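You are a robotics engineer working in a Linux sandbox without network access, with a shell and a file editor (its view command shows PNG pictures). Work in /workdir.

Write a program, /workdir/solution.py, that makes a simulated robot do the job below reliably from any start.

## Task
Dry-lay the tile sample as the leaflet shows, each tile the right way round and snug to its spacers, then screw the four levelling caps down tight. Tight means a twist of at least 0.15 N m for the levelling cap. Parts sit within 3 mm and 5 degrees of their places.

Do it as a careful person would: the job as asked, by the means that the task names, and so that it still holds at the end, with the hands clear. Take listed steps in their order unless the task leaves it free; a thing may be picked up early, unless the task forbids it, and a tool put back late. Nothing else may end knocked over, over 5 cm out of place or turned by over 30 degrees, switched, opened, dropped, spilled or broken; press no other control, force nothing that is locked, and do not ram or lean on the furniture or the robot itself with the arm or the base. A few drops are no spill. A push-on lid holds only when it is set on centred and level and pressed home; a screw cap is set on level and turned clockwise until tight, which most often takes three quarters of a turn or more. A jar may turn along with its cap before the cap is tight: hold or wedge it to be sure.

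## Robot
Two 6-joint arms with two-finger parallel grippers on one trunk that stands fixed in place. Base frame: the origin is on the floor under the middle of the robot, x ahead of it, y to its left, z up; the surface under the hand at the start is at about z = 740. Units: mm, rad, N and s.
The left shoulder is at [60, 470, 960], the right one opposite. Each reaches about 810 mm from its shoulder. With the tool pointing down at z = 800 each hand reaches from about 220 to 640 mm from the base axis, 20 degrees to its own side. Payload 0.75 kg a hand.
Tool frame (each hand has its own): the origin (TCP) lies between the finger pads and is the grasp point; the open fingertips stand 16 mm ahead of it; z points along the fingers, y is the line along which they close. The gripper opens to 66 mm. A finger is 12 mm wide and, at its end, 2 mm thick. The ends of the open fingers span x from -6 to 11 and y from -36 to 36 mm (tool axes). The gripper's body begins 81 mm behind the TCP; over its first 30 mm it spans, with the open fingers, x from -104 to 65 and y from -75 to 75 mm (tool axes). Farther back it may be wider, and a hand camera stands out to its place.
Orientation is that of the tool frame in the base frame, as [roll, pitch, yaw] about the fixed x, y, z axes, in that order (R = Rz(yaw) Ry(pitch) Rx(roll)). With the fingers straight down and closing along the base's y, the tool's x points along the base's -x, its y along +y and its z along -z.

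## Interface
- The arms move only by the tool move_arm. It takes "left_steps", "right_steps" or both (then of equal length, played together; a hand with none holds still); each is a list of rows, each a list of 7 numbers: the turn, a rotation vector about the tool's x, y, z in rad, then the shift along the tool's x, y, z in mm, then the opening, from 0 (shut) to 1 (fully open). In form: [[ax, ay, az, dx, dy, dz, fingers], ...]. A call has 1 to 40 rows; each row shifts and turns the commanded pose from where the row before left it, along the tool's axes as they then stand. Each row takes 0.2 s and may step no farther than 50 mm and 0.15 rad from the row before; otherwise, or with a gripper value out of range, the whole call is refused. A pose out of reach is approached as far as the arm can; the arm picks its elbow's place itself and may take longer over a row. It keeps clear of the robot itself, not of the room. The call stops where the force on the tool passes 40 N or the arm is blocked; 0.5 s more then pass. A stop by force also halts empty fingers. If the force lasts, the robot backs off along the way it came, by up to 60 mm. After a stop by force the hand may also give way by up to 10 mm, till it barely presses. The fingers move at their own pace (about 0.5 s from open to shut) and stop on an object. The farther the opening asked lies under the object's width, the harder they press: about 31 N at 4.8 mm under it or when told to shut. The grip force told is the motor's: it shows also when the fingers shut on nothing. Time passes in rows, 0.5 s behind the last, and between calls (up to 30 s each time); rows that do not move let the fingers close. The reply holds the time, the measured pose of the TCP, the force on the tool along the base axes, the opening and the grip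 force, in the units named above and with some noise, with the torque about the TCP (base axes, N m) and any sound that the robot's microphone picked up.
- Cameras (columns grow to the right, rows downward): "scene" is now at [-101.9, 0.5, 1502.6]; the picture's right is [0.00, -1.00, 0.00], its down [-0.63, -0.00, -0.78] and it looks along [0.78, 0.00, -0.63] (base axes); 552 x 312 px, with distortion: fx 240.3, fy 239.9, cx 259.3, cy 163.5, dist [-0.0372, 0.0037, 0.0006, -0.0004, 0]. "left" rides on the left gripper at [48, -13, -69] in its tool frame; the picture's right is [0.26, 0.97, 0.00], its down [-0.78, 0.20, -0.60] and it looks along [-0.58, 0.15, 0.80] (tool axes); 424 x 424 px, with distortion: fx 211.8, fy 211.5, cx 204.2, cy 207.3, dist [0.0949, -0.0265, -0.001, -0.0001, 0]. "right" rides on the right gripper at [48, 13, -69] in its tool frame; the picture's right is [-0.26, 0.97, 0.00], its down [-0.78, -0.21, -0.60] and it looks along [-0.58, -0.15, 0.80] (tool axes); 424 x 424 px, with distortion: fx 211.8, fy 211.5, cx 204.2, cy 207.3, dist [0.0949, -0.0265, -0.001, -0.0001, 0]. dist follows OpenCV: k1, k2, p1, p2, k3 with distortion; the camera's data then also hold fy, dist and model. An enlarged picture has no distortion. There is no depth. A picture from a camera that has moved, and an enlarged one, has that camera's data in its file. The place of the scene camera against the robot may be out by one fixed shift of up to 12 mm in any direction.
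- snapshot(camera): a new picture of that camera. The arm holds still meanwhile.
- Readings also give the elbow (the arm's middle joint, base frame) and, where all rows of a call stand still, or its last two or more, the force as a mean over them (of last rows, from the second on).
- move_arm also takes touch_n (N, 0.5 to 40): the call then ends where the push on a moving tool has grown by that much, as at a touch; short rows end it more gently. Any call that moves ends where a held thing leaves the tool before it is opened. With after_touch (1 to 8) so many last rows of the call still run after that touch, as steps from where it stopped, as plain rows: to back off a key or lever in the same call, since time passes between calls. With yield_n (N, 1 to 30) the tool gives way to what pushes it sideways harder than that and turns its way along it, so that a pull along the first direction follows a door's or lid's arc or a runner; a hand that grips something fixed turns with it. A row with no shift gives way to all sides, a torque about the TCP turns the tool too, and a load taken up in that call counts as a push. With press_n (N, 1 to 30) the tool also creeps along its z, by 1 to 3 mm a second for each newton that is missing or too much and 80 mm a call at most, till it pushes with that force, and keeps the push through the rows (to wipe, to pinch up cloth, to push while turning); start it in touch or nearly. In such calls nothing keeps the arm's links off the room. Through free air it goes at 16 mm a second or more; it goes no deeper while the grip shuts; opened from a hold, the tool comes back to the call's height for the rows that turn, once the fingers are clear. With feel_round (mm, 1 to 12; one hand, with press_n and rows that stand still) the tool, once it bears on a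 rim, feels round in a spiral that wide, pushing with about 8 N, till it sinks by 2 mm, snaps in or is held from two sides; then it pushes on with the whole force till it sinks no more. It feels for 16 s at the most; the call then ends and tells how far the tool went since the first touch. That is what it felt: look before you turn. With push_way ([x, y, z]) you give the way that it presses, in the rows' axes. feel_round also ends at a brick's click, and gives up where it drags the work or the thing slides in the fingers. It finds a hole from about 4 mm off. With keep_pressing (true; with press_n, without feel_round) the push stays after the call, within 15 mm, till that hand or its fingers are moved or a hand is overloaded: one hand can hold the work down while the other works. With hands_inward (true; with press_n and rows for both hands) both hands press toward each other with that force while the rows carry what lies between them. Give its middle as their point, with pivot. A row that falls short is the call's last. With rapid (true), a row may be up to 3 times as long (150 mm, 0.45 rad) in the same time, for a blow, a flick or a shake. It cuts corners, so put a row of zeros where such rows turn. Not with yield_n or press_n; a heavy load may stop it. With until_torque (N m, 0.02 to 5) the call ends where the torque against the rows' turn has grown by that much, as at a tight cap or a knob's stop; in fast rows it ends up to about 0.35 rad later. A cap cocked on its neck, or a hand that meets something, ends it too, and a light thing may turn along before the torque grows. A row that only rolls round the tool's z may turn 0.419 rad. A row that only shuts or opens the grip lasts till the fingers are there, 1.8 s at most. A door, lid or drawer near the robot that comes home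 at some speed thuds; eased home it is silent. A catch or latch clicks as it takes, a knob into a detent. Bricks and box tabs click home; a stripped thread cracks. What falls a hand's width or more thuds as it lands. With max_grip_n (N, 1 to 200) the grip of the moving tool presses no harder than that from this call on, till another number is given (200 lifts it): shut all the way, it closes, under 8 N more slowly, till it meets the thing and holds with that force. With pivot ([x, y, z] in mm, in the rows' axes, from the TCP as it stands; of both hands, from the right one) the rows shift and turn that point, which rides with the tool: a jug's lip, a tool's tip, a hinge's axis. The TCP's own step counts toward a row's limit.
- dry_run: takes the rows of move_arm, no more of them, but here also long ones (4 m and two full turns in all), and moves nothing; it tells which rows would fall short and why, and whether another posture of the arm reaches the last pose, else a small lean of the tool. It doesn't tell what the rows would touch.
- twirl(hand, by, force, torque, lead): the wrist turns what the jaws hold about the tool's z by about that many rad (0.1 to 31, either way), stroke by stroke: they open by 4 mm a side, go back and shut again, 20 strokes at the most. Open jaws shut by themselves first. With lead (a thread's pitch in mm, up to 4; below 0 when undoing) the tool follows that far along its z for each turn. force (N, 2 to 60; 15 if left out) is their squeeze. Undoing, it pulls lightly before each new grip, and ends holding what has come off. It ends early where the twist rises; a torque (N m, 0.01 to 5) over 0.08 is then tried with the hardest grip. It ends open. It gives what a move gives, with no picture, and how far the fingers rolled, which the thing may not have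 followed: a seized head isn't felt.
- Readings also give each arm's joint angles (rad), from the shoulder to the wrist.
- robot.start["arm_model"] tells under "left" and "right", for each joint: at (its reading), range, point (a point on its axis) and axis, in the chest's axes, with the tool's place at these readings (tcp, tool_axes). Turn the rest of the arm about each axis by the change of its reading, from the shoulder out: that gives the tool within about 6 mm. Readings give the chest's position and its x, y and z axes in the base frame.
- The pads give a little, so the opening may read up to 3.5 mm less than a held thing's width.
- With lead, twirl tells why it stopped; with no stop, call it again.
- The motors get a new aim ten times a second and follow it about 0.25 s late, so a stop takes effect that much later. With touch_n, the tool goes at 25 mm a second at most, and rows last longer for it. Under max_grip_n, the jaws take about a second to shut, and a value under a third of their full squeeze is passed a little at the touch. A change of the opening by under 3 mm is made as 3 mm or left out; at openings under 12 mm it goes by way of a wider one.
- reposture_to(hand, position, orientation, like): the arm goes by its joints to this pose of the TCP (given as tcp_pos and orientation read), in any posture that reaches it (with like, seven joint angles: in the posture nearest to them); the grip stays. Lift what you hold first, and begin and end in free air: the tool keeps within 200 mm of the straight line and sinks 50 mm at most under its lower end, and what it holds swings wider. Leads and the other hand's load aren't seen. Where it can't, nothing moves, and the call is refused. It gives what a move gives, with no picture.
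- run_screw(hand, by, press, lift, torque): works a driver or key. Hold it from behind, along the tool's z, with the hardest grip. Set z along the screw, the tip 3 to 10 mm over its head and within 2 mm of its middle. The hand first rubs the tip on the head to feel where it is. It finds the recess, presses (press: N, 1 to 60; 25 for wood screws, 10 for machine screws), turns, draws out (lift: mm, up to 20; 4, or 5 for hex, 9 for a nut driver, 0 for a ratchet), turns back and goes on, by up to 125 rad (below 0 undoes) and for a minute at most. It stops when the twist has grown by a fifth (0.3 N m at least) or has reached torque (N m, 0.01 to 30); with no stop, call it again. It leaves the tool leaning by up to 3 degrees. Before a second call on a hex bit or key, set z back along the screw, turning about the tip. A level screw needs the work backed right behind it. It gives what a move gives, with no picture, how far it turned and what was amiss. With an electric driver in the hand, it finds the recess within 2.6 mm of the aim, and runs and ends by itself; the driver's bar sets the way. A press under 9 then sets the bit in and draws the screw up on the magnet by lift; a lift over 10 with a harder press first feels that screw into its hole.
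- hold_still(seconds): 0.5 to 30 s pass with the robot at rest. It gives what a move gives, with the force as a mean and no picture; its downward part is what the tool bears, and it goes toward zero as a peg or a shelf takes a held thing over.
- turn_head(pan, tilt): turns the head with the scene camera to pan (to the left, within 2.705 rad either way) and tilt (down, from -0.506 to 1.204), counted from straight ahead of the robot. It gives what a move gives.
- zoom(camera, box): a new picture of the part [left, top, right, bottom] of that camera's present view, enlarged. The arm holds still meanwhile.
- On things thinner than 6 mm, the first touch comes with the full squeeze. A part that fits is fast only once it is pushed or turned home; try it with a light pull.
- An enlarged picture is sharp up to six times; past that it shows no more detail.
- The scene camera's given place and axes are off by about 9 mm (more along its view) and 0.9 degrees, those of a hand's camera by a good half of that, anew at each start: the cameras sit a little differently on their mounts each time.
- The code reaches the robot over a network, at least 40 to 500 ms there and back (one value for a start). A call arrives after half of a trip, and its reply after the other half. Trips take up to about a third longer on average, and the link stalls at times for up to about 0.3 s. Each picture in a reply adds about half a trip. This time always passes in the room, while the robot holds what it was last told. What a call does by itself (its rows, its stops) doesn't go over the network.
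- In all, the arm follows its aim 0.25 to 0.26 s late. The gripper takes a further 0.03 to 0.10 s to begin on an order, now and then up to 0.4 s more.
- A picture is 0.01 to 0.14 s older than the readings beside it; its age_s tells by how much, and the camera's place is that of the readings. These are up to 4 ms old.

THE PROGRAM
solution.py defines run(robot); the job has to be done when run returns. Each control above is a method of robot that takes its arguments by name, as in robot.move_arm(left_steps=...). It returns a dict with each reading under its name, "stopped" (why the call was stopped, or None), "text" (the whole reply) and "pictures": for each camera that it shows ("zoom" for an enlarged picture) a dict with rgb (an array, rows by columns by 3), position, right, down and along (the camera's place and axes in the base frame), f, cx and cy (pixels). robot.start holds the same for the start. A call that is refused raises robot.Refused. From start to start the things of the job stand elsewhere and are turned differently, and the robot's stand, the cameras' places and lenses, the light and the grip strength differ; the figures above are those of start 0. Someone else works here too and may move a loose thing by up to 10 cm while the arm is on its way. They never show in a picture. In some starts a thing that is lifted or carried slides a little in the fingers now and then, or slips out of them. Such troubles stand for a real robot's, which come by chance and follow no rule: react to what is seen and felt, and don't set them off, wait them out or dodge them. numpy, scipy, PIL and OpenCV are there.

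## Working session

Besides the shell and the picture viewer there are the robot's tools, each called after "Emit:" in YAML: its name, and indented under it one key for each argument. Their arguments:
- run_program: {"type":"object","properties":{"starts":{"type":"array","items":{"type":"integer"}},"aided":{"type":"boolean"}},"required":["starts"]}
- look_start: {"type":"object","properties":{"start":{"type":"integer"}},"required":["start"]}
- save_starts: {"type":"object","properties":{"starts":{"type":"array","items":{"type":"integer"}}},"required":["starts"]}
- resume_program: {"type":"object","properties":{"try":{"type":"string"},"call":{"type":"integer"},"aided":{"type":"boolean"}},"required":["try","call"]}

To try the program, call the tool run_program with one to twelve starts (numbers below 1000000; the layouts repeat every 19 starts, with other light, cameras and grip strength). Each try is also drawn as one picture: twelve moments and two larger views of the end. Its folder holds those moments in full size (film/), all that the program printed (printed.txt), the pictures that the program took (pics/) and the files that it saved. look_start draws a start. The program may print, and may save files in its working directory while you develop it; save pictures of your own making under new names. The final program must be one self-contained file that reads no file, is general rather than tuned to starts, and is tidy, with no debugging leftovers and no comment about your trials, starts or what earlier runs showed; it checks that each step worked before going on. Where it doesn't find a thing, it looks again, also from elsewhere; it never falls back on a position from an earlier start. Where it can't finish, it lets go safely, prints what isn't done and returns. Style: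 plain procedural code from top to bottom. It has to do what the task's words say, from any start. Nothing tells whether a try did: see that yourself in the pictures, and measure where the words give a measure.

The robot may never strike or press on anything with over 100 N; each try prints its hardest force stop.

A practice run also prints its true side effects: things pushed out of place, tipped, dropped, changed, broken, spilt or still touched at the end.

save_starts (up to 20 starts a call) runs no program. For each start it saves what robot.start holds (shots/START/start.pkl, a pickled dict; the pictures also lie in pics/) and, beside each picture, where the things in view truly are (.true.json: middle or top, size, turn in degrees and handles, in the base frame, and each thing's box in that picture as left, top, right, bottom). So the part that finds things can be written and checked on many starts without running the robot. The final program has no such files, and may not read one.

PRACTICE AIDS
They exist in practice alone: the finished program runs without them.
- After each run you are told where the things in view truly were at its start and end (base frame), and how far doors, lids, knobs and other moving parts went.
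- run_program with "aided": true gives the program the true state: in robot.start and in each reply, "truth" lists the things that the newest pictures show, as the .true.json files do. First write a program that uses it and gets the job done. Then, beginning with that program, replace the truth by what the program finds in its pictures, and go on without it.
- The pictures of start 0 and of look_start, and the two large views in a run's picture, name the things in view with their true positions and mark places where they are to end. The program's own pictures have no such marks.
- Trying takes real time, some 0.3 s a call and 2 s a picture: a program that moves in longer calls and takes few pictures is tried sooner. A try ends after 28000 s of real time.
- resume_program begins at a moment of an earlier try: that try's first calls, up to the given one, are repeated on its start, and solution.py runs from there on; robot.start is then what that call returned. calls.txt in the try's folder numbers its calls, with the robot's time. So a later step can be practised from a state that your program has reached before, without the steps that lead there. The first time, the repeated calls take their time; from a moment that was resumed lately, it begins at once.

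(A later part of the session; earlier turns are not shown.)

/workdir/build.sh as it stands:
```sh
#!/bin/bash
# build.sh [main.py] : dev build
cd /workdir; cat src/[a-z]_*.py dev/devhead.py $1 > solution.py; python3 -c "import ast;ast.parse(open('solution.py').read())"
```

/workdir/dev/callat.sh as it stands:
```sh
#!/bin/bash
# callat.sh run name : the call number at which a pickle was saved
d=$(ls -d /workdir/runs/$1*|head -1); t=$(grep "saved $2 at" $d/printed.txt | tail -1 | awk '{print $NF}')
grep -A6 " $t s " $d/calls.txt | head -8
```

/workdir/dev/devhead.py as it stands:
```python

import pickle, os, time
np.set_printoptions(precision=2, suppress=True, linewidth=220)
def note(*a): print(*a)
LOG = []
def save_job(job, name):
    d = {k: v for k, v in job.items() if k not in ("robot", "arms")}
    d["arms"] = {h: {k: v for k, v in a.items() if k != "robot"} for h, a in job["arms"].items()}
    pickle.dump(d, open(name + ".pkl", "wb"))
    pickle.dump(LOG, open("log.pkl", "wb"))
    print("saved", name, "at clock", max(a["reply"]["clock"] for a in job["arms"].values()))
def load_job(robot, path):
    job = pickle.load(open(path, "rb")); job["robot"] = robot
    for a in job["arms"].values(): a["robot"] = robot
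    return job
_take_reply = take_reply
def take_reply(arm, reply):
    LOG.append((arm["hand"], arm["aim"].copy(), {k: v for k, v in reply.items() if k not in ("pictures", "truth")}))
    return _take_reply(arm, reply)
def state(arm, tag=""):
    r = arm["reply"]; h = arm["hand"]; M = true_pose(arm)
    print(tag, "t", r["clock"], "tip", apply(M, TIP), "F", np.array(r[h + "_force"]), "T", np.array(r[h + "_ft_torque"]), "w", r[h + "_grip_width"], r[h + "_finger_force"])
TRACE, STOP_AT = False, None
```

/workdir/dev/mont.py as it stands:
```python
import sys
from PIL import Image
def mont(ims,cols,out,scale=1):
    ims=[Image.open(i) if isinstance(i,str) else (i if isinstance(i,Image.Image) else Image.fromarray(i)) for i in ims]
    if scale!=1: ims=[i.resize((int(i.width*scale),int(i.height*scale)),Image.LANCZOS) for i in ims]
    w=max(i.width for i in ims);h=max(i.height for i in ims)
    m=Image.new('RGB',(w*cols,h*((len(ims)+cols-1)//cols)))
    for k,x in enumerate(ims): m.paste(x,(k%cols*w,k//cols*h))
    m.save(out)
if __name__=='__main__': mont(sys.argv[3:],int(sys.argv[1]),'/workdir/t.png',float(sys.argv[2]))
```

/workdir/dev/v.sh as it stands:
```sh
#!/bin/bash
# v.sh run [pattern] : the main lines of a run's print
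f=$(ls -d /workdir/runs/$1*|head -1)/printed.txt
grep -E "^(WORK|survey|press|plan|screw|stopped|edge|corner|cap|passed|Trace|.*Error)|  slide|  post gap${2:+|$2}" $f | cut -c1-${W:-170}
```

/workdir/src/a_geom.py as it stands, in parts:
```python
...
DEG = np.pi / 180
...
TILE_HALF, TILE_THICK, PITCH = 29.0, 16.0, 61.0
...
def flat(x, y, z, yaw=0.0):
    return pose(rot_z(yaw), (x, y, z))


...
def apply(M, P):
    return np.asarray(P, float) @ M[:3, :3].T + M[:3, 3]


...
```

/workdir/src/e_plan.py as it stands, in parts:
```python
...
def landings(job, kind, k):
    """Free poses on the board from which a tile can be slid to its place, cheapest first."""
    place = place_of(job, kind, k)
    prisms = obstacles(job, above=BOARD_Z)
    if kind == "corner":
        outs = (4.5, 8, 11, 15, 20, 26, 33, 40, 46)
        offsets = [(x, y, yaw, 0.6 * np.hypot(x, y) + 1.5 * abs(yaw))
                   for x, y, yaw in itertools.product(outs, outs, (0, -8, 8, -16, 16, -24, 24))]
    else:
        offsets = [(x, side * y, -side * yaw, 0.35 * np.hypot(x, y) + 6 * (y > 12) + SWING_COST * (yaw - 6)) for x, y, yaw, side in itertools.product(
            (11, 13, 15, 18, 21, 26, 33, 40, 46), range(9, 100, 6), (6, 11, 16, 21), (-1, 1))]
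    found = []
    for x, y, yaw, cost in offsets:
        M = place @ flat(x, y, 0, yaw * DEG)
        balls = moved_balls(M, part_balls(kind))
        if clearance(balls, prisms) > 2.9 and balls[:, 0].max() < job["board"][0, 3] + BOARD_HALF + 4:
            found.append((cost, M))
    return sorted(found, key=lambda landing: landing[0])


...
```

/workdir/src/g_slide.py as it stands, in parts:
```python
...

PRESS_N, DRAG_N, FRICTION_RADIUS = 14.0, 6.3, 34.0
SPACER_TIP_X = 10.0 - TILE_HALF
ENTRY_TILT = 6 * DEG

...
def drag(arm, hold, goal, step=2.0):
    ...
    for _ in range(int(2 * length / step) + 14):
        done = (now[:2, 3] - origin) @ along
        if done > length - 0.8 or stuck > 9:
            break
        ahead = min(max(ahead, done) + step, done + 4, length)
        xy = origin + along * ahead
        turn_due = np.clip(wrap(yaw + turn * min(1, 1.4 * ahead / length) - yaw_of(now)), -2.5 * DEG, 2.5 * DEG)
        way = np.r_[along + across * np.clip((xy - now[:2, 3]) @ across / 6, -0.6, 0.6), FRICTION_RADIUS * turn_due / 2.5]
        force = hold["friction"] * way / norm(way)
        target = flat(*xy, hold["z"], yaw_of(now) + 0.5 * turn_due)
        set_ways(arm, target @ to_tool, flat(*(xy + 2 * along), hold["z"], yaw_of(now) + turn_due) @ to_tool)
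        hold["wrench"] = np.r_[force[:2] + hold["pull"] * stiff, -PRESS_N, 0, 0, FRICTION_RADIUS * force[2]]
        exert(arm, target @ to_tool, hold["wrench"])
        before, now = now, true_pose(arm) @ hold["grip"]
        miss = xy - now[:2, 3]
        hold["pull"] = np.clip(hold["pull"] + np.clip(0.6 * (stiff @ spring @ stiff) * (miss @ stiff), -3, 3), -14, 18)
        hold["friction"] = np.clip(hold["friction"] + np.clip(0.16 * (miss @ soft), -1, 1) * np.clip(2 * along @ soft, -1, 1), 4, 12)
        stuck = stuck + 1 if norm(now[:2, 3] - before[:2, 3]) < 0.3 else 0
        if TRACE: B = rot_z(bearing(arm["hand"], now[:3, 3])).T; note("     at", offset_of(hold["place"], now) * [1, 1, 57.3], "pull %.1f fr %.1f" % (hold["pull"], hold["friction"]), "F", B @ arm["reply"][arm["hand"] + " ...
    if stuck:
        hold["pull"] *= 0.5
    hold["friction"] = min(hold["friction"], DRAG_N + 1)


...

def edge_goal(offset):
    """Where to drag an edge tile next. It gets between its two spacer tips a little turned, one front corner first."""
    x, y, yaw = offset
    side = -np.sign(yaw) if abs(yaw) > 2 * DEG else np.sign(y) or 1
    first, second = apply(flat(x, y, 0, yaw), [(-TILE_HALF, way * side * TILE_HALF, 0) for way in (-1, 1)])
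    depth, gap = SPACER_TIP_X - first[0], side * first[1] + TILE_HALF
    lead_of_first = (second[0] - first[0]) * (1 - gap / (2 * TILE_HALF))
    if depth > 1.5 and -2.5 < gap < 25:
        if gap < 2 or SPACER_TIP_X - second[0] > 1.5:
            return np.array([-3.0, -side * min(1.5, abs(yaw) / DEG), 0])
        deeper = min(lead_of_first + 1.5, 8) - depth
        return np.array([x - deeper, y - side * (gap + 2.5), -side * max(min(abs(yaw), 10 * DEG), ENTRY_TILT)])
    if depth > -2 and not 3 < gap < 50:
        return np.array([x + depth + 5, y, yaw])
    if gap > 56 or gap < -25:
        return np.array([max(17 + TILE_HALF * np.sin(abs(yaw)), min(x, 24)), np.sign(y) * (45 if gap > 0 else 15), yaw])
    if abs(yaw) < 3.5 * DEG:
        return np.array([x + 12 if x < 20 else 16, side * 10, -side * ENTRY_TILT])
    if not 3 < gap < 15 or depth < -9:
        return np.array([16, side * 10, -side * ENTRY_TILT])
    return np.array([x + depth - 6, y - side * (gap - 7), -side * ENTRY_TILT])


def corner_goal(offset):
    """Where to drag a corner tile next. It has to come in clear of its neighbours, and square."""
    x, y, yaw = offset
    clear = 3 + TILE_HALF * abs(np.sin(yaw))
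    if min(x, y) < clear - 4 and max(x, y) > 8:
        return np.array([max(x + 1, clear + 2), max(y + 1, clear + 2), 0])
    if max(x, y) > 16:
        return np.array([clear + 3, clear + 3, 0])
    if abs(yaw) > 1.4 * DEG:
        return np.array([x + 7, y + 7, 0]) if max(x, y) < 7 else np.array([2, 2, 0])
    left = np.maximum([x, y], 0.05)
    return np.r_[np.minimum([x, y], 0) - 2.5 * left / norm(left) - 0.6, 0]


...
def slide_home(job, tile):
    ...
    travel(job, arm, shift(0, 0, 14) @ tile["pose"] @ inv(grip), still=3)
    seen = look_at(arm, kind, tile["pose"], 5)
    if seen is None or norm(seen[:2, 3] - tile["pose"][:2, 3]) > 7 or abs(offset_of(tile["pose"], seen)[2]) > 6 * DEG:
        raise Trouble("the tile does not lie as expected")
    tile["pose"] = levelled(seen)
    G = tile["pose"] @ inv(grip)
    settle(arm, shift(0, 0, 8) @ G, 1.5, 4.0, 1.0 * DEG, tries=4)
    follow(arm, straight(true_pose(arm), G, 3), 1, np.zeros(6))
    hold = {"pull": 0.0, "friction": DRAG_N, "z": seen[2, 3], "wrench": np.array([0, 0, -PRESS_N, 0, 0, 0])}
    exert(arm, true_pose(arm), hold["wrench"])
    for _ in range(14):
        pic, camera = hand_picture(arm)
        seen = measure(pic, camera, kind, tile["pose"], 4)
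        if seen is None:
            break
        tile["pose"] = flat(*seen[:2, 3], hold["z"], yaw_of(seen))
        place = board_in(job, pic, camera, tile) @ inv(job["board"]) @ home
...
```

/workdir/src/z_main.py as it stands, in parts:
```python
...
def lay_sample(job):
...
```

```bash
cd /workdir && ls runs | tail -5; ls runs/024_start0 | head -40; dev/v.sh 024 | tail -70
```

```text
020_start0
021_start0
022_start0
023_start0
024_start0
calls.txt
cycle0.pkl
cycle1.pkl
cycle2.pkl
cycle3.pkl
cycle4.pkl
cycle5.pkl
cycle6.pkl
cycle7.pkl
cycle8.pkl
down_edge1_1.pkl
film
film.png
log.pkl
pics
printed.txt
solution.py
survey EEEEKKKKCCCC min share 1.00 e0(11.7 82.5 -7.1)
WORK ('edge', 0) 1
press plan left ([(42, -20, 20, -8, 12)], 0) cost 44.3
  slide edge 0 [12.2  81.46 -7.03] slip [-0.32 -0.51 -0.19] rim 7 room 62 t 207 [18.33 81.46 -7.03]
  slide edge 0 [17.67 81.56 -7.09] slip [-0.21 -0.83 -0.1 ] rim 7 room 44 t 212 [19.65 56.64 -7.09]
  slide edge 0 [19.7  57.04 -6.93] slip [ 0.15  0.18 -0.18] rim 8 room 35 t 225 [20.5  45.   -6.93]
  slide edge 0 [20.34 44.79 -7.09] slip [ 0.14 -0.06 -0.26] rim 7 room 16 t 232 [17.24 19.98 -6.31]
  slide edge 0 [15.84 20.51 -6.46] slip [-0.17  0.14 -1.25] rim 7 room 6 t 244 [16. 10. -6.]
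  slide edge 0 [16.23 10.11 -6.33] slip [-0.37  0.74 -1.91] rim 8 room -3 t 250 [ 7.02  3.62 -6.  ]
survey EEEEKKKKCCCC min share 1.00 e0(17.0 8.8 -6.3)
WORK ('edge', 0) 2
press plan left ([(39, 0, 50, 0, 0)], 0) cost 24.5
  slide edge 0 [17.    8.66 -6.31] slip [ 1.26 -0.58  0.1 ] rim 7 room 12 t 286 [ 7.01  3.64 -6.  ]
survey EEEEKKKKCCCC min share 1.00 e0(8.4 7.5 -6.9)
WORK ('edge', 0) 3
press plan left ([(42, -10, 50, 0, 0)], 0) cost 16.8
  slide edge 0 [ 8.65  7.29 -6.77] slip [-0.03  0.92  0.23] rim 9 room 7 t 319 [ 6.17 -6.12 -6.77]
  slide edge 0 [ 6.09 -5.14 -9.15] slip [ 0.47  2.04 -2.14] rim 7 room 3 t 329 [-3.  -1.5  0. ]
  slide edge 0 [ 1.75 -1.92 -3.75] slip [5.84 0.9  1.37] rim 5 room 1 t 332 [-3.  -1.5  0. ]
  slide edge 0 [ 0.83 -1.23 -2.65] slip [ 9.03  0.6  -0.95] rim 3 room 1 t 336 [-3.  -1.5  0. ]
  slide edge 0 [-0.84  0.04 -0.73] slip [10.19  0.49 -2.5 ] rim 2 room 2 t 353 [-3.   -0.73  0.  ]
survey EEEEKKKKCCCC min share 1.00 e0(0.3 -0.4 -0.6)
WORK ('edge', 1) 1
plan edge 1 cost 26.8 of 6.9 left arrives [661.42 384.  ]
press plan left ([(30, -10, 50, 0, 0)], 0) cost 3.2
  slide edge 1 [24.22  5.88 -6.33] slip [ 0.45 -0.12  0.01] rim 9 room 18 t 420 [16. 10. -6.]
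  slide edge 1 [ 8.6  15.63 -7.75] slip [ 0.97 -0.19 -0.82] rim 9 room 11 t 425 [ 7.6   1.66 -7.75]
  slide edge 1 [ 8.69  1.81 -7.97] slip [ 0.61  0.4  -0.7 ] rim 9 room 14 t 434 [ 5.74 -6.8  -7.97]
  slide edge 1 [ 6.59 -4.8  -8.31] slip [ 1.68  2.13 -0.61] rim 8 room 3 t 440 [-3.  -1.5  0. ]
  slide edge 1 [ 3.67 -3.23 -8.42] slip [ 9.72  0.75 -9.49] rim -2 room -2 t 451 [-3.  -1.5  0. ]
survey EEEEKKKKCCCC min share 1.00 e0(0.3 -0.4 -0.6) e1(3.6 -3.4 -8.3)
WORK ('edge', 1) 2
press plan left ([(35, -10, 50, 0, 0)], 0) cost 3.7
edge 1: the tile does not lie as expected
survey EEEEKKKKCCCC min share 1.00 e0(0.3 -0.4 -0.6) e1(32.8 25.9 -0.8)
WORK ('edge', 1) 3
press plan left ([(23, 0, 50, 0, 0)], 0) cost 1.3
  slide edge 1 [32.32 25.96 -0.58] slip [ 0.54 -0.12 -0.02] rim 8 room 14 t 505 [16. 10. -6.]
  slide edge 1 [17.43 10.83 -4.5 ] slip [0.69 0.25 1.21] rim 8 room 6 t 519 [ 6.19  4.64 -6.  ]
  slide edge 1 [ 7.59  4.65 -7.07] slip [ 1.09  0.46 -0.29] rim 7 room 13 t 528 [ 5.75 -6.29 -7.07]
  slide edge 1 [ 7.06 -4.74 -8.29] slip [ 1.39  1.72 -1.23] rim 7 room 4 t 534 [-3.  -1.5  0. ]
  slide edge 1 [ 3.46 -2.96 -7.8 ] slip [ 8.89  0.78 -9.93] rim -2 room -1 t 559 [-3.  -1.5  0. ]
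survey EEEEKKKKCCCC min share 1.00 e0(0.3 -0.4 -0.6) e1(3.4 -3.4 -7.8)
WORK ('edge', 1) 4
press plan left ([(35, -10, 50, 0, 0)], 0) cost 3.5
  slide edge 1 [ 3.19 -3.42 -7.71] slip [ 0.59  0.3  -0.23] rim 9 room 4 t 589 [-3.  -1.5  0. ]
  slide edge 1 [ 3.42 -3.09 -7.68] slip [ 7.54 -1.2  -7.94] rim -0 room -1 t 601 [-3.  -1.5  0. ]
survey EEEEKKKKCCCC min share 1.00 e0(0.3 -0.4 -0.6) e1(3.2 -3.2 -7.6)
WORK ('edge', 1) 5
press plan left ([(35, -10, 50, 0, 0)], 0) cost 3.5
  slide edge 1 [ 2.97 -3.3  -7.45] slip [0.57 1.27 0.01] rim 9 room 5 t 630 [-3.  -1.5  0. ]
  slide edge 1 [ 3.2  -3.3  -7.57] slip [ 6.11 -0.46 -7.79] rim 1 room 0 t 640 [-3.  -1.5  0. ]
survey EEEEKKKKCCCC min share 1.00 e0(0.3 -0.4 -0.6) e1(3.2 -3.3 -7.5)
```

View /workdir/start0/pics/000_scene.png

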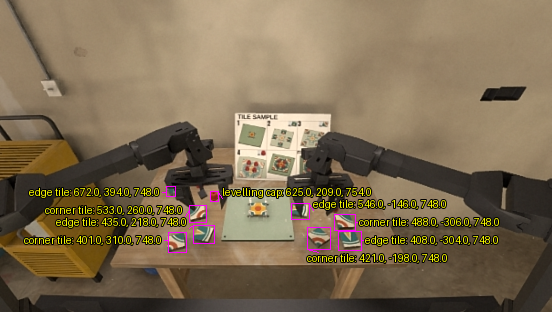

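```bash
cd /workdir && ls runs/024_start0/pics | tail -20; tail -30 runs/024_start0/calls.txt; grep -n "edge 1 \[ 3.19" -A16 runs/024_start0/printed.txt | cut -c1-150
```

```text
390_left.json
390_left.png
397_zoom.json
397_zoom.png
398_zoom.json
398_zoom.png
399_zoom.json
399_zoom.png
402_left.json
402_left.png
406_left.json
406_left.png
414_left.json
414_left.png
422_zoom.json
422_zoom.png
423_zoom.json
423_zoom.png
424_zoom.json
424_zoom.png
344 605.0 s move_arm
345 610.9 s move_arm
346 611.9 s reposture_to
347 613.2 s hold_still
348 613.6 s zoom
349 614.7 s zoom
350 616.8 s zoom
351 625.4 s move_arm
352 625.7 s snapshot
353 627.4 s move_arm
354 629.0 s move_arm
355 630.3 s move_arm
356 630.6 s snapshot
357 632.1 s move_arm
358 633.3 s move_arm
359 634.6 s move_arm
360 635.8 s move_arm
361 637.1 s move_arm
362 638.4 s move_arm
363 639.6 s move_arm
364 639.9 s snapshot
365 641.2 s move_arm
366 642.2 s move_arm
367 643.7 s move_arm
368 649.7 s move_arm
369 650.7 s reposture_to
370 652.1 s hold_still
371 652.5 s zoom
372 653.7 s zoom
373 655.9 s zoom
282:  slide edge 1 [ 3.19 -3.42 -7.71] slip [ 0.59  0.3  -0.23] rim 9 room 4 t 589 [-3.  -1.5  0. ]
283-     at [ 2.81 -3.47 -6.08] pull 0.4 fr 6.6 F [-6.4   6.25 17.6 ] M 109
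284-     at [ 2.27 -4.08 -4.14] pull 0.8 fr 7.1 F [-6.65  8.26 21.2 ] M 114
285-     at [ 1.54 -4.49 -2.33] pull 0.7 fr 7.7 F [-2.77  7.98 18.8 ] M 122
286-     at [ 0.9 -5.  -0.3] pull 0.1 fr 8.4 F [ 3.9   9.67 16.6 ] M 124
287-     at [ 0.38 -4.6   0.37] pull -0.3 fr 9.0 F [-1.04 11.66 17.3 ] M 19
288-     at [-0.28 -3.8   0.53] pull -0.4 fr 9.5 F [-1.28 11.61 16.9 ] M -26
289-     at [-1.3  -3.2   0.41] pull -0.6 fr 9.9 F [ 4.77 11.24 17.5 ] M -39
290-     at [-1.8  -2.56  0.31] pull -0.6 fr 10.2 F [-0.4  12.38 18.9 ] M -32
291-     at [-3.13 -1.75  0.19] pull -0.9 fr 10.2 F [ 2.6  11.28 17.3 ] M -25
292-  measure edge share 0.98 [ 6.95 -1.48  0.07 -0.01  0.04 -7.66]
293-  board 150 [-0.22  1.96  0.54  0.1  -0.04  0.16] [0.2  0.2  0.18]
294-  slide edge 1 [ 3.42 -3.09 -7.68] slip [ 7.54 -1.2  -7.94] rim -0 room -1 t 601 [-3.  -1.5  0. ]
295-  go left [534.45  63.41 786.39] miss [-1.36  1.46 -3.16]
296-  travel left [305.6 470.  945. ] miss [-2.98  0.87 -0.66] rows 25
297-  park lag [-0.47 -0.94 -0.2  -0.06  0.28  0.11]
298-  head board share 0.92 [ 0.   -0.   -0.01  0.    0.   -0.01]
```

```bash
cd /workdir && python3 dev/mont.py 2 2 runs/024_start0/pics/414_left.png runs/024_start0/pics/402_left.png; python3 -c "
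from PIL import Image
im=Image.open('runs/024_start0/pics/422_zoom.png'); print(im.size); im.resize((im.width*2,im.height*2),Image.LANCZOS).save('t1.png')"
```

```text
(552, 315)
```

View /workdir/t.png

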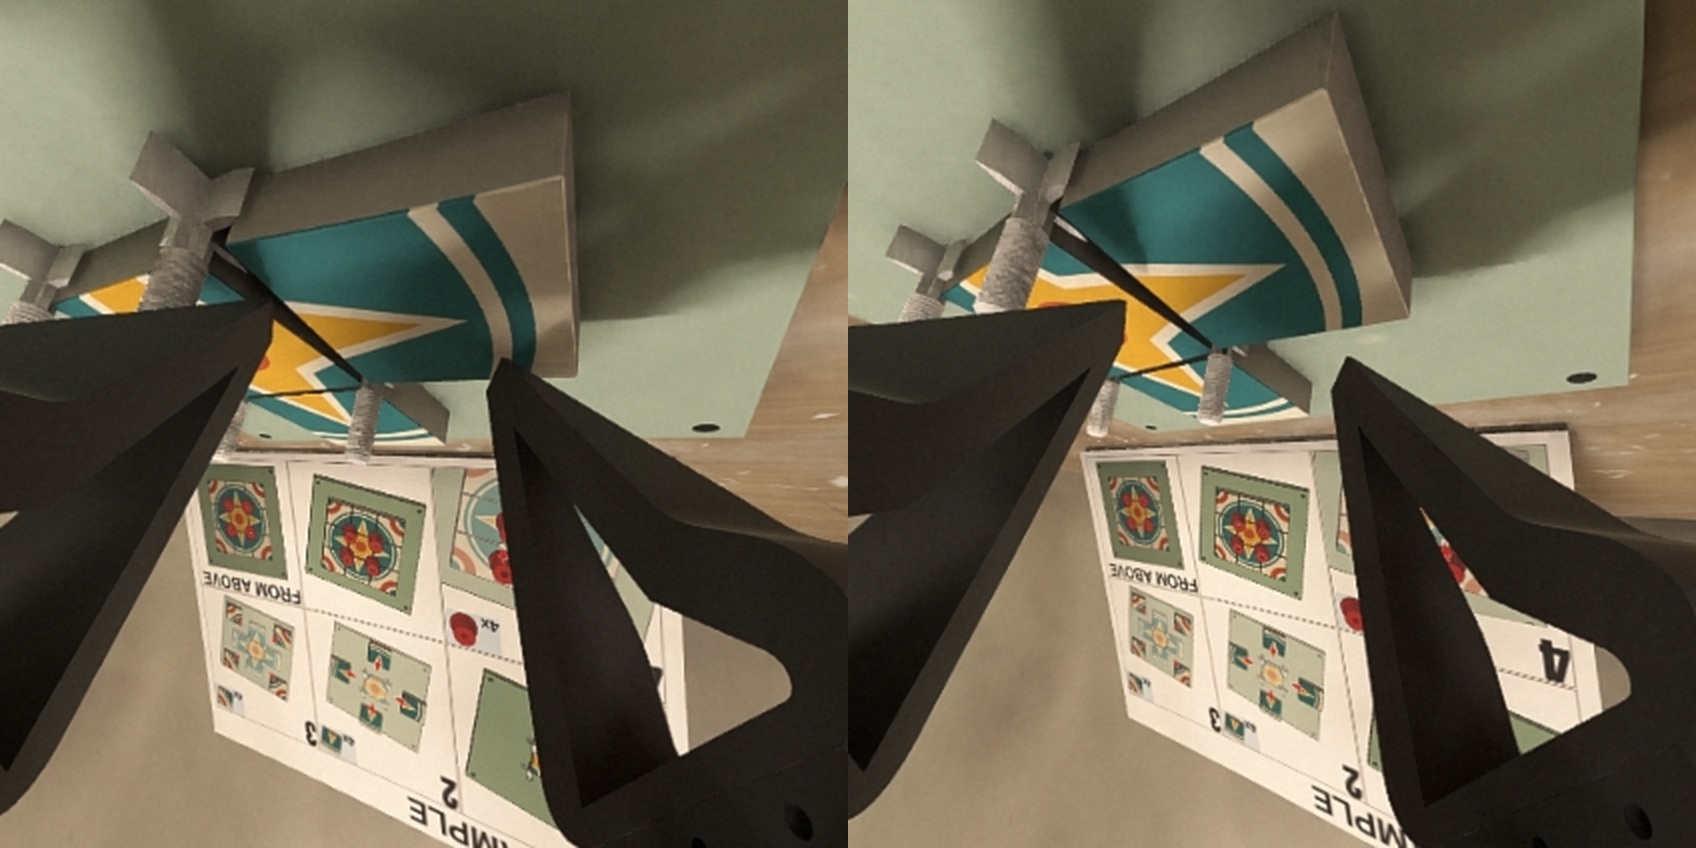

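View /workdir/t1.png

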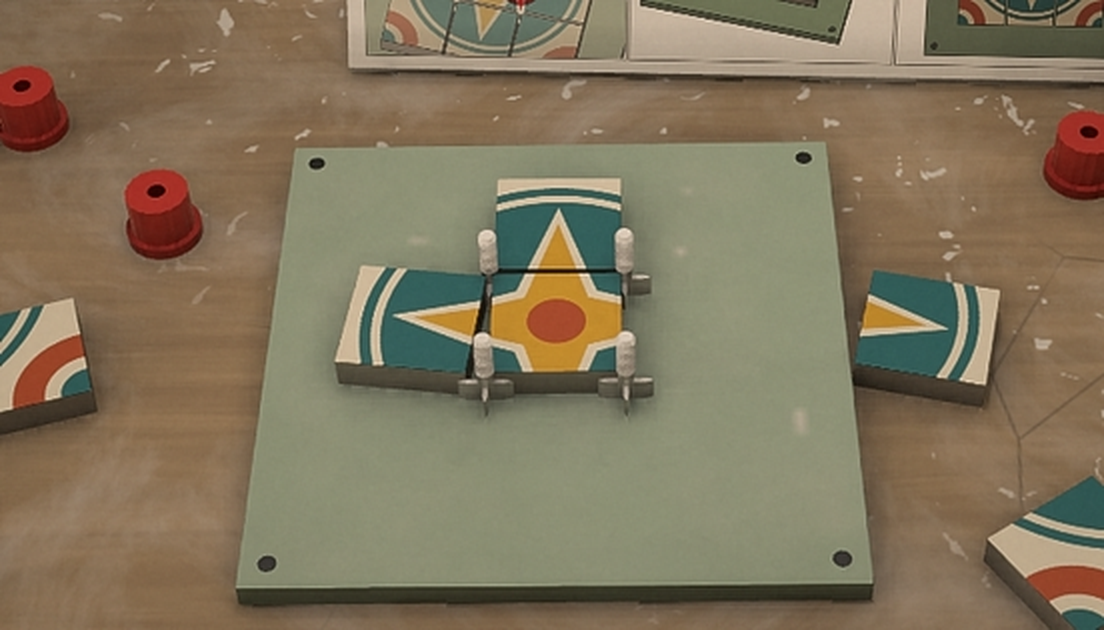

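```bash
cd /workdir && python3 - <<'E'
import re
p='src/g_slide.py'; s=open(p).read()
s=s.replace('''PRESS_N, DRAG_N, FRICTION_RADIUS = 14.0, 6.3, 34.0''','''PRESS_N, DRAG_N, FRICTION_RADIUS = 14.0, 6.3, 34.0
GENTLE_N = 4.3''').replace("ENTRY_TILT = 6 * DEG","ENTRY_TILT = 2.5 * DEG")
s=s.replace('''        force = hold["friction"] * way / norm(way)
''','''        force = DRAG_N * way / norm(way)
        force[:2] += (hold["friction"] / DRAG_N - 1) * (force[:2] @ soft) * soft
''')
s=s.replace('''np.clip(2 * along @ soft, -1, 1), 4, 12)''','''np.clip(2 * along @ soft, -1, 1), 3, 13)''')
s=s.replace('''    hold["friction"] = min(hold["friction"], DRAG_N + 1)
''','''    hold["friction"] = min(hold["friction"] - 0.7, GENTLE_N + 1)
''')
s=s.replace('''"friction": DRAG_N, "z"''','''"friction": GENTLE_N, "z"''')
a=s.index("def edge_goal"); b=s.index("def corner_goal")
s=s[:a]+'''def edge_goal(offset):
    """Where to drag an edge tile next. It gets between its two spacer tips a little turned, one front corner first."""
    x, y, yaw = offset
    side = -np.sign(yaw) if abs(yaw) > DEG else np.sign(y) or 1
    first, second = apply(flat(x, y, 0, yaw), [(-TILE_HALF, way * side * TILE_HALF, 0) for way in (-1, 1)])
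    depth, gap = SPACER_TIP_X - first[0], side * first[1] + TILE_HALF
    staging = np.array([15, side * 3.5, -side * ENTRY_TILT])
    if SPACER_TIP_X - second[0] > 1.5 or (depth > 0 and abs(gap) < 1.3):
        if depth > 8.5 and abs(yaw) > 2 * DEG:
            return np.array([8.0, 0, -0.3 * yaw])
        return np.array([-2.5, 0, -0.3 * yaw])
    if depth > -1.5 and 0 < gap < 20 and abs(yaw) < 6 * DEG:
        return np.array([x - 1.5 - max(0.0, -depth), y - side * (gap + 1), -side * ENTRY_TILT])
    if depth > -2.5:
        return np.array([x + depth + 6, y, yaw + np.clip(staging[2] - yaw, -2 * DEG, 2 * DEG)])
    if gap > 56 or gap < -25:
        return np.array([max(17 + TILE_HALF * np.sin(abs(yaw)), min(x, 24)), np.sign(y) * (45 if gap > 0 else 15), yaw])
    if abs(yaw) > 4.5 * DEG and abs(y) < 18:
        return staging + ((14, 0, 0) if x < 22 else 0)
    if not -0.5 < gap < 9 or depth < -9:
        return staging + (TILE_HALF * np.sin(abs(yaw)), 0, 0)
    return np.array([x + depth - 3, y - side * (gap - 2), -side * ENTRY_TILT])


'''+s[b:]
open(p,'w').write(s)
p='src/e_plan.py'; s=open(p).read()
s=s.replace("SWING_COST * (yaw - 6)","SWING_COST * (yaw - 2.5)").replace("range(9, 100, 6), (6, 11, 16, 21)","range(3, 100, 6), (2.5, 7, 12, 17, 22)")
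open(p,'w').write(s)
E
dev/callat.sh 024 cycle3
cat > dev/r1.py <<'E'
TRACE, STOP_AT = True, "cap"
ATTEMPTS = 5
def run(robot):
    job = load_job(robot, "/workdir/runs/024_start0/cycle3.pkl")
    job.update(attempts=collections.Counter())
    try:
        lay_sample(job)
    finally:
        print("\n" * 3000)
E
./build.sh dev/r1.py
```

```text
191 365.4 s reposture_to
192 366.8 s hold_still
193 367.1 s zoom
194 368.2 s zoom
195 370.3 s zoom
196 379.8 s move_arm
197 380.1 s snapshot
```

Emit:
resume_program:
  try: "024_start0"
  call: 195
  aided: true

```text
start 0: the program ran to its end; ended at 1388 s after 655 calls; force stops 0; side effects: none; picture: runs/025_start0/film.png
truly, at the start (base frame, mm): edge tile middle [435.0, 218.0, 748.0], turned 168.0 degrees; corner tile middle [401.0, 310.0, 748.0], turned 108.0 degrees; edge tile middle [408.0, -304.0, 748.0], turned 94.0 degrees; corner tile middle [421.0, -198.0, 748.0], turned 124.0 degrees; edge tile middle [672.0, 394.0, 748.0], turned -53.0 degrees; corner tile middle [533.0, 260.0, 748.0], turned -163.0 degrees; edge tile middle [546.0, -146.0, 748.0], turned 166.0 degrees; corner tile middle [488.0, -306.0, 748.0], turned 93.0 degrees; levelling cap middle [700.0, 286.0, 754.0], turned -130.0 degrees; levelling cap middle [625.0, 209.0, 754.0], turned 114.0 degrees; levelling cap middle [558.0, -285.0, 754.0], turned 114.0 degrees; levelling cap middle [657.0, -233.0, 754.0], turned -34.0 degrees
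truly, at the end (base frame, mm): edge tile middle [601.0, 19.0, 760.0], turned -91.0 degrees; corner tile middle [601.0, 80.0, 760.0], turned -1.0 degrees; edge tile middle [479.0, 20.0, 760.0], turned 90.0 degrees; corner tile middle [479.0, -42.0, 760.0], turned 180.0 degrees; edge tile middle [540.0, 80.0, 760.0], turned 0.0 degrees; corner tile middle [479.0, 80.0, 760.0], turned 91.0 degrees; edge tile middle [539.0, -41.0, 760.0], turned 179.0 degrees; corner tile middle [600.0, -41.0, 760.0], turned -90.0 degrees; levelling cap middle [700.0, 286.0, 754.0], turned -130.0 degrees; levelling cap middle [625.0, 209.0, 754.0], turned 114.0 degrees; levelling cap middle [558.0, -285.0, 754.0], turned 114.0 degrees; levelling cap middle [657.0, -233.0, 754.0], turned -34.0 degrees
```

```bash
cd /workdir && dev/v.sh 025
```

```text
survey EEEEKKKKCCCC min share 1.00 e0(0.3 -0.4 -0.6)
WORK ('edge', 1) 1
plan edge 1 cost 26.4 of 6.5 left arrives [661.42 384.  ]
press plan left ([(30, -10, 50, 0, 0)], 0) cost 2.0
  slide edge 1 [23.87  1.37 -2.73] slip [-0.43  0.75  0.05] rim 10 room 19 t 420 [16.38  3.5  -2.5 ]
  slide edge 1 [13.79  5.07 -3.63] slip [-0.16  0.75 -0.67] rim 10 room 20 t 427 [17.78  5.07 -2.5 ]
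  slide edge 1 [20.35  8.13 -3.14] slip [-0.06  0.71 -0.5 ] rim 10 room 19 t 429 [16.59  3.5  -2.5 ]
  slide edge 1 [16.59  1.71 -3.15] slip [-0.28  0.47 -0.49] rim 10 room 12 t 431 [ 8.55  0.36 -2.5 ]
  slide edge 1 [ 7.51 -0.74 -2.48] slip [ 0.    0.69 -0.91] rim 10 room 5 t 439 [-2.5   0.    0.74]
  slide edge 1 [ 0.34 -0.67 -1.47] slip [ 2.29  1.14 -3.42] rim 8 room 2 t 452 [-2.5   0.    0.44]
  slide edge 1 [-0.34 -0.12 -0.13] slip [ 3.96  1.34 -4.51] rim 6 room 2 t 468 snug
survey EEEEKKKKCCCC min share 0.98 e0(0.3 -0.4 -0.6) e1(-0.3 -0.0 -0.1)
WORK ('edge', 3) 1
plan edge 3 cost 9.4 of 8.8 right arrives [ 533.56 -156.09]
press plan right ([(30, 10, 50, 0, 0)], 0) cost 2.6
  slide edge 3 [ 14.34 -10.76   2.78] slip [0.12 1.3  0.02] rim 8 room 18 t 529 [16.4 -3.5  2.5]
  slide edge 3 [17.2  -2.46  2.11] slip [-0.07  0.96 -0.64] rim 8 room 11 t 535 [ 8.05 -0.91  2.5 ]
  slide edge 3 [ 9.05 -0.19  1.48] slip [ 0.41  1.13 -1.1 ] rim 8 room 4 t 543 [-2.5   0.   -0.44]
  slide edge 3 [-0.48  0.65 -0.08] slip [ 3.96  0.98 -0.7 ] rim 8 room 2 t 557 snug
survey EEEEKKKKCCCC min share 0.98 e0(0.3 -0.4 -0.6) e1(-0.3 -0.0 -0.2) e3(-0.3 0.4 -0.1)
WORK ('edge', 2) 1
plan edge 2 cost 12.3 of 5.9 right arrives [ 395.04 -314.21]
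press plan right ([(30, -10, 50, 0, 0)], 0) cost 1.9
  slide edge 2 [24.77  2.54 -2.69] slip [-0.09  0.61  0.28] rim 10 room 18 t 630 [16.36  3.5  -2.5 ]
  slide edge 2 [14.96  4.07 -2.93] slip [-0.19  0.58 -0.15] rim 10 room 12 t 638 [ 8.44  0.48 -2.5 ]
  slide edge 2 [ 8.83  0.66 -2.55] slip [-0.18  0.41 -0.16] rim 10 room 12 t 643 [ 7.33 -2.32 -2.5 ]
  slide edge 2 [ 8.36 -0.19 -2.84] slip [ 0.97  1.66 -0.42] rim 9 room 4 t 646 [-2.5   0.    0.85]
  slide edge 2 [0.12 0.35 2.32] slip [3.74 2.81 0.55] rim 7 room 10 t 654 [ 8.   0.  -0.7]
  slide edge 2 [3.57 0.79 1.7 ] slip [-0.05  2.88  2.86] rim 7 room 7 t 658 [-2.5   0.   -0.51]
  slide edge 2 [1.77 0.58 2.73] slip [3.24 4.53 5.12] rim 5 room 11 t 662 [ 8.    0.   -0.82]
  slide edge 2 [6.36 1.63 3.1 ] slip [1.45 3.89 6.34] rim 5 room 6 t 663 [-2.5   0.   -0.93]
  slide edge 2 [2.46 2.46 5.74] slip [ 4.93  7.81 11.91] rim 0 room 11 t 674 [ 8.    0.   -1.72]
survey EEEEKKKKCCCC min share 0.98 e0(0.3 -0.4 -0.6) e1(-0.3 -0.0 -0.1) e2(2.5 2.7 5.8) e3(-0.3 0.4 -0.1)
WORK ('edge', 2) 2
press plan right ([(30, 0, 50, 0, 0)], 0) cost 0.2
  slide edge 2 [2.19 2.47 5.9 ] slip [ 0.72 -0.38  0.35] rim 10 room 11 t 703 [ 8.    0.   -1.77]
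  slide edge 2 [8.04 2.96 5.48] slip [-0.92 -0.91  1.19] rim 9 room 5 t 705 [-2.5   0.   -1.64]
  slide edge 2 [3.85 2.22 6.48] slip [4.16 2.51 8.26] rim 6 room 9 t 714 [ 8.    0.   -1.94]
  slide edge 2 [22.38 -4.25  5.03] slip [ 5.23  5.62 14.59] rim 2 room 16 t 722 [15.  -3.5  2.5]
survey EEEEKKKKCCCC min share 0.98 e0(0.3 -0.4 -0.6) e1(-0.3 -0.0 -0.1) e2(26.9 -3.5 4.5) e3(-0.3 0.4 -0.1)
WORK ('edge', 2) 3
press plan right ([(35, 0, 50, 0, 0)], 0) cost 1.8
  slide edge 2 [26.7  -3.58  4.46] slip [-0.   -0.25  0.6 ] rim 10 room 21 t 754 [17.25 -3.5   2.5 ]
  slide edge 2 [17.78 -4.17  3.26] slip [ 0.01 -0.27  0.76] rim 10 room 12 t 764 [ 8.6  -0.31  2.5 ]
  slide edge 2 [6.39 1.31 2.35] slip [ 0.58 -0.3   0.91] rim 10 room 5 t 771 [-2.5   0.   -0.71]
  slide edge 2 [-0.26 -0.33  0.78] slip [ 2.23 -0.09  2.16] rim 8 room 3 t 776 snug
survey EEEEKKKKCCCC min share 0.98 e0(0.3 -0.4 -0.6) e1(-0.3 -0.0 -0.1) e2(-0.2 -0.2 0.4) e3(-0.3 0.4 -0.1)
WORK ('corner', 0) 1
plan corner 0 cost 27.0 of 24.1 left arrives [390.06 301.32]
press plan left ([(39, -10, 50, 0, 0)], 0) cost 3.9
  slide corner 0 [ 5.54 33.49 -0.01] slip [ 1.87 -1.17 -0.12] rim 9 room 26 t 838 [ 5.78 19.5  -0.  ]
  slide corner 0 [ 1.78 18.68 -0.59] slip [ 2.18 -0.59 -0.42] rim 9 room 14 t 846 [6.3 6.3 0. ]
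  slide corner 0 [ 6.9   7.29 -0.51] slip [ 1.92 -0.65 -1.09] rim 9 room 3 t 856 [-2.32 -2.42  0.  ]
  slide corner 0 [-0.42  1.65 -0.77] slip [ 4.39  3.2  -2.08] rim 6 room 0 t 863 [-1.1 -3.1  0. ]
  slide corner 0 [ 1.47  0.4  -0.85] slip [ 4.28  3.46 -3.69] rim 5 room 0 t 880 [-3.01 -1.25  0.  ]
  slide corner 0 [-1.1   1.81  0.46] slip [ 6.62  2.79 -2.95] rim 5 room 0 t 882 [-1.77 -3.1   0.  ]
stopped left stopped in row 2 (left hand): the arm was blocked (hand on something outside); the commanded pose is now the measured one
corner 0: the left arm was stopped: stopped in row 2 (left hand): the arm was blocked (hand on something outside); the commanded pose is now the measured one
survey EEEEKKKKCCCC min share 0.98 e0(0.3 -0.4 -0.6) e1(-0.3 -0.0 -0.2) e2(-0.2 -0.2 0.4) e3(-0.3 0.4 -0.1) c0(3.3 1.1 0.1)
WORK ('corner', 0) 2
press plan left ([(39, -10, 50, 0, 0)], 0) cost 4.3
corner 0: the tile does not lie as expected
survey EEEEKKKKCCCC min share 0.98 e0(0.3 -0.4 -0.6) e1(-0.3 -0.0 -0.2) e2(-0.2 -0.2 0.4) e3(-0.3 0.4 -0.1) c0(30.4 31.6 -2.8)
WORK ('corner', 0) 3
press plan left ([(42, -10, 50, 0, 0)], 0) cost 5.5
  slide corner 0 [28.76 31.76 -2.95] slip [-0.42  0.37 -0.1 ] rim 9 room 23 t 952 [12.28 12.96 -0.66]
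  slide corner 0 [14.61 15.25 -3.24] slip [ 0.7   2.12 -2.69] rim 6 room 11 t 961 [ 4.96  5.1  -0.76]
  slide corner 0 [ 5.09  3.33 -2.96] slip [ 2.91  4.11 -3.69] rim 4 room 14 t 968 [12.09 10.33  0.  ]
  slide corner 0 [13.29 14.59 -0.78] slip [ 2.96  3.82 -4.35] rim 4 room 6 t 980 [ 3.84  4.25 -0.31]
  slide corner 0 [-0.44  3.8  -0.75] slip [ 4.14  4.82 -3.92] rim 3 room -3 t 983 [-1.08 -3.1   0.  ]
survey EEEEKKKKCCCC min share 0.98 e0(0.3 -0.4 -0.6) e1(-0.3 -0.0 -0.1) e2(-0.2 -0.2 0.4) e3(-0.3 0.4 -0.1) c0(0.3 3.5 -0.6)
WORK ('corner', 0) 4
press plan left ([(39, -10, 50, 0, 0)], 0) cost 3.9
  slide corner 0 [-0.3   3.79 -0.66] slip [-0.66  0.07  0.04] rim 10 room 4 t 1013 [-0.93 -3.1   0.  ]
  slide corner 0 [ 0.02 -0.49 -1.3 ] slip [-0.93  2.92 -1.56] rim 8 room 3 t 1024 [-2.37 -2.85  0.  ]
  slide corner 0 [-0.21 -0.27 -1.05] slip [ 2.55  3.66 -2.17] rim 6 room 1 t 1026 snug
survey EEEEKKKKCCCC min share 0.98 e0(0.3 -0.4 -0.6) e1(-0.3 -0.0 -0.1) e2(-0.2 -0.2 0.4) e3(-0.3 0.4 -0.1) c0(0.4 -0.5 -0.8)
WORK ('corner', 3) 1
plan corner 3 cost 38.7 of 31.0 right arrives [ 475.53 -316.63]
press plan right ([(42, 10, 50, 0, 0)], 0) cost 8.2
  slide corner 3 [32.3   5.21  0.79] slip [-0.93  0.74  0.19] rim 10 room 25 t 1097 [18.32  5.85  0.36]
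  slide corner 3 [19.13  5.07  0.49] slip [-0.74  0.97  0.43] rim 9 room 14 t 1104 [6.25 6.25 0.  ]
  slide corner 3 [7.35 7.04 0.81] slip [-0.28  1.07  1.05] rim 10 room 2 t 1114 [-2.4  -2.33  0.  ]
  slide corner 3 [ 0.45 -0.89 -0.1 ] slip [3.1  3.65 0.7 ] rim 7 room -0 t 1118 [-3.08 -1.77  0.  ]
  slide corner 3 [-0.08  0.32  1.2 ] slip [4.47 3.92 2.43] rim 6 room -0 t 1132 [-1.08 -3.07  0.  ]
  slide corner 3 [ 2.23 -2.28 -3.04] slip [ 3.56  8.96 -1.89] rim 1 room 10 t 1134 [9.23 4.72 0.  ]
survey EEEEKKKKCCCC min share 0.98 e0(0.3 -0.4 -0.6) e1(-0.3 -0.0 -0.1) e2(-0.2 -0.2 0.4) e3(0.1 -0.5 -0.8) c0(0.4 -0.5 -0.8) c3(1.9 -1.7 -4.1)
WORK ('corner', 3) 2
press plan right ([(42, 0, 50, 0, 0)], 0) cost 6.5
  slide corner 3 [ 2.38 -2.37 -4.06] slip [-1.67  0.78  0.43] rim 8 room 16 t 1166 [9.38 4.63 0.  ]
  slide corner 3 [15.62 10.02 -4.51] slip [-2.77  0.12 -2.96] rim 8 room 12 t 1174 [ 3.56  2.92 -0.52]
  slide corner 3 [ 4.62  3.06 -2.  ] slip [-2.36  0.52 -3.16] rim 8 room 22 t 1183 [11.62 10.06  0.  ]
  slide corner 3 [18.01 15.08 -2.76] slip [-2.4   0.17 -4.29] rim 9 room 17 t 1189 [7.4 7.4 0. ]
  slide corner 3 [ 0.45  1.2  -0.52] slip [-1.83  0.15 -4.3 ] rim 9 room 5 t 1197 [-1.48 -2.94  0.  ]
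  slide corner 3 [ 0.58 -0.91 -0.63] slip [-0.87  4.71 -4.94] rim 5 room 2 t 1199 [-3.09 -1.72  0.  ]
  slide corner 3 [ 0.19 -0.6  -0.27] slip [ 1.95  5.6  -5.15] rim 4 room -1 t 1215 snug
survey EEEEKKKKCCCC min share 0.98 e0(0.3 -0.4 -0.6) e1(-0.3 -0.0 -0.1) e2(-0.2 -0.2 0.4) e3(0.1 -0.6 -0.9) c0(0.4 -0.5 -0.8) c3(0.0 -0.2 -0.5)
WORK ('corner', 1) 1
plan corner 1 cost 10.0 of 9.6 left arrives [521.42 251.24]
press plan left ([(23, 0, 50, 0, 0)], 0) cost 1.3
  slide corner 1 [ 3.72 14.58 -0.37] slip [-0.45  0.83 -0.32] rim 10 room 39 t 1273 [-0.06  1.1  -0.09]
  slide corner 1 [-0.34  2.    0.18] slip [-0.54  0.87 -0.17] rim 10 room 34 t 1281 [-1.  -3.1  0. ]
  slide corner 1 [-0.66  0.03  0.6 ] slip [0.83 3.4  0.45] rim 7 room 32 t 1285 snug
survey EEEEKKKKCCCC min share 0.98 e0(0.3 -0.4 -0.6) e1(-0.3 -0.0 -0.1) e2(-0.2 -0.2 0.4) e3(0.1 -0.6 -0.9) c0(0.4 -0.5 -0.8) c1(-0.5 -0.0 0.7) c3(0.0 -0.2 -0.5)
WORK ('corner', 2) 1
plan corner 2 cost 9.8 of 9.8 right arrives [ 408.59 -207.45]
press plan right ([(23, 0, 50, 0, 0)], 0) cost 1.3
  slide corner 2 [12.91  3.8   0.03] slip [0.28 0.03 0.33] rim 10 room 37 t 1352 [-0.42 -0.48  0.  ]
  slide corner 2 [ 0.15 -0.98 -1.39] slip [ 1.63  0.26 -1.08] rim 8 room 34 t 1363 [-2.97 -2.38  0.  ]
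  slide corner 2 [ 0.18 -1.24 -1.63] slip [ 4.5   2.66 -2.58] rim 5 room 39 t 1367 [7.18 5.76 0.  ]
  slide corner 2 [ 7.5   7.1  -1.51] slip [ 4.79  2.56 -2.74] rim 5 room 35 t 1369 [2. 2. 0.]
  slide corner 2 [ 0.27  0.61 -0.69] slip [ 4.48  2.46 -2.68] rim 5 room 30 t 1372 snug
survey EEEEKKKKCCCC min share 0.98 e0(0.3 -0.4 -0.6) e1(-0.3 -0.0 -0.1) e2(-0.2 -0.2 0.4) e3(0.1 -0.6 -0.9) c0(0.4 -0.5 -0.8) c1(-0.5 -0.0 0.7) c2(0.1 0.8 -0.3) c3(0.0 -0
```

View /workdir/runs/025_start0/film.png

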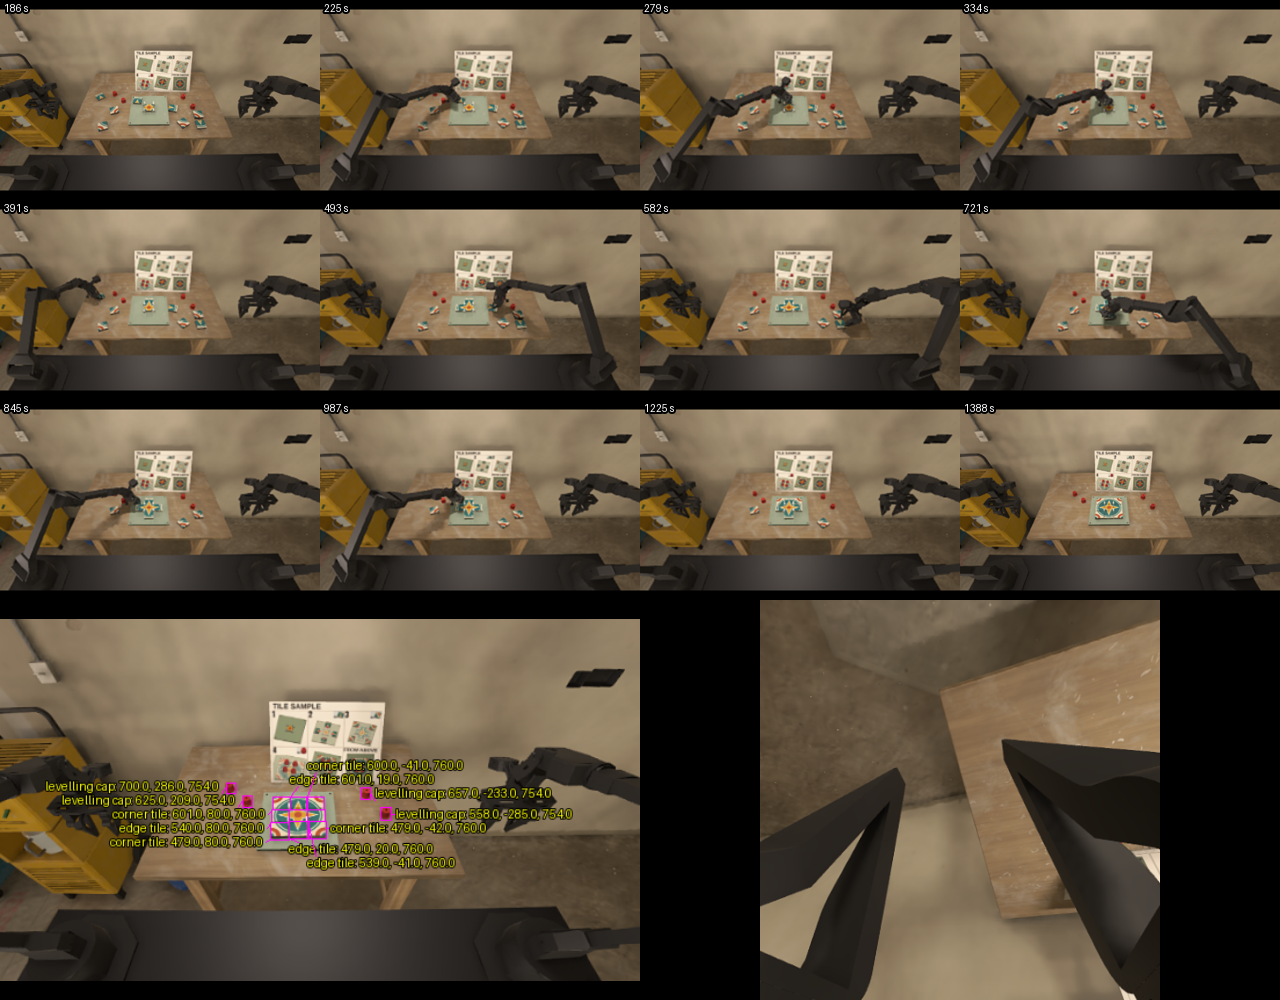

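```bash
cd /workdir && grep saved runs/025_start0/printed.txt | tail -3; tail -3 runs/025_start0/calls.txt; sed -i 's#"/workdir/runs/[^"]*"#"/workdir/runs/025_start0/cycle13.pkl"#; s/True, "cap"/True, None/; s/ATTEMPTS = 5/ATTEMPTS = 3/' dev/r1.py; cat dev/r1.py; ./build.sh dev/r1.py
```

```text
saved cycle12 at clock 1295.6
saved down_corner2_1 at clock 1342.4
saved cycle13 at clock 1383.2
848 1384.9 s zoom
849 1385.8 s zoom
850 1387.5 s zoom
TRACE, STOP_AT = True, None
ATTEMPTS = 3
def run(robot):
    job = load_job(robot, "/workdir/runs/025_start0/cycle13.pkl")
    job.update(attempts=collections.Counter())
    try:
        lay_sample(job)
    finally:
        print("\n" * 3000)
```

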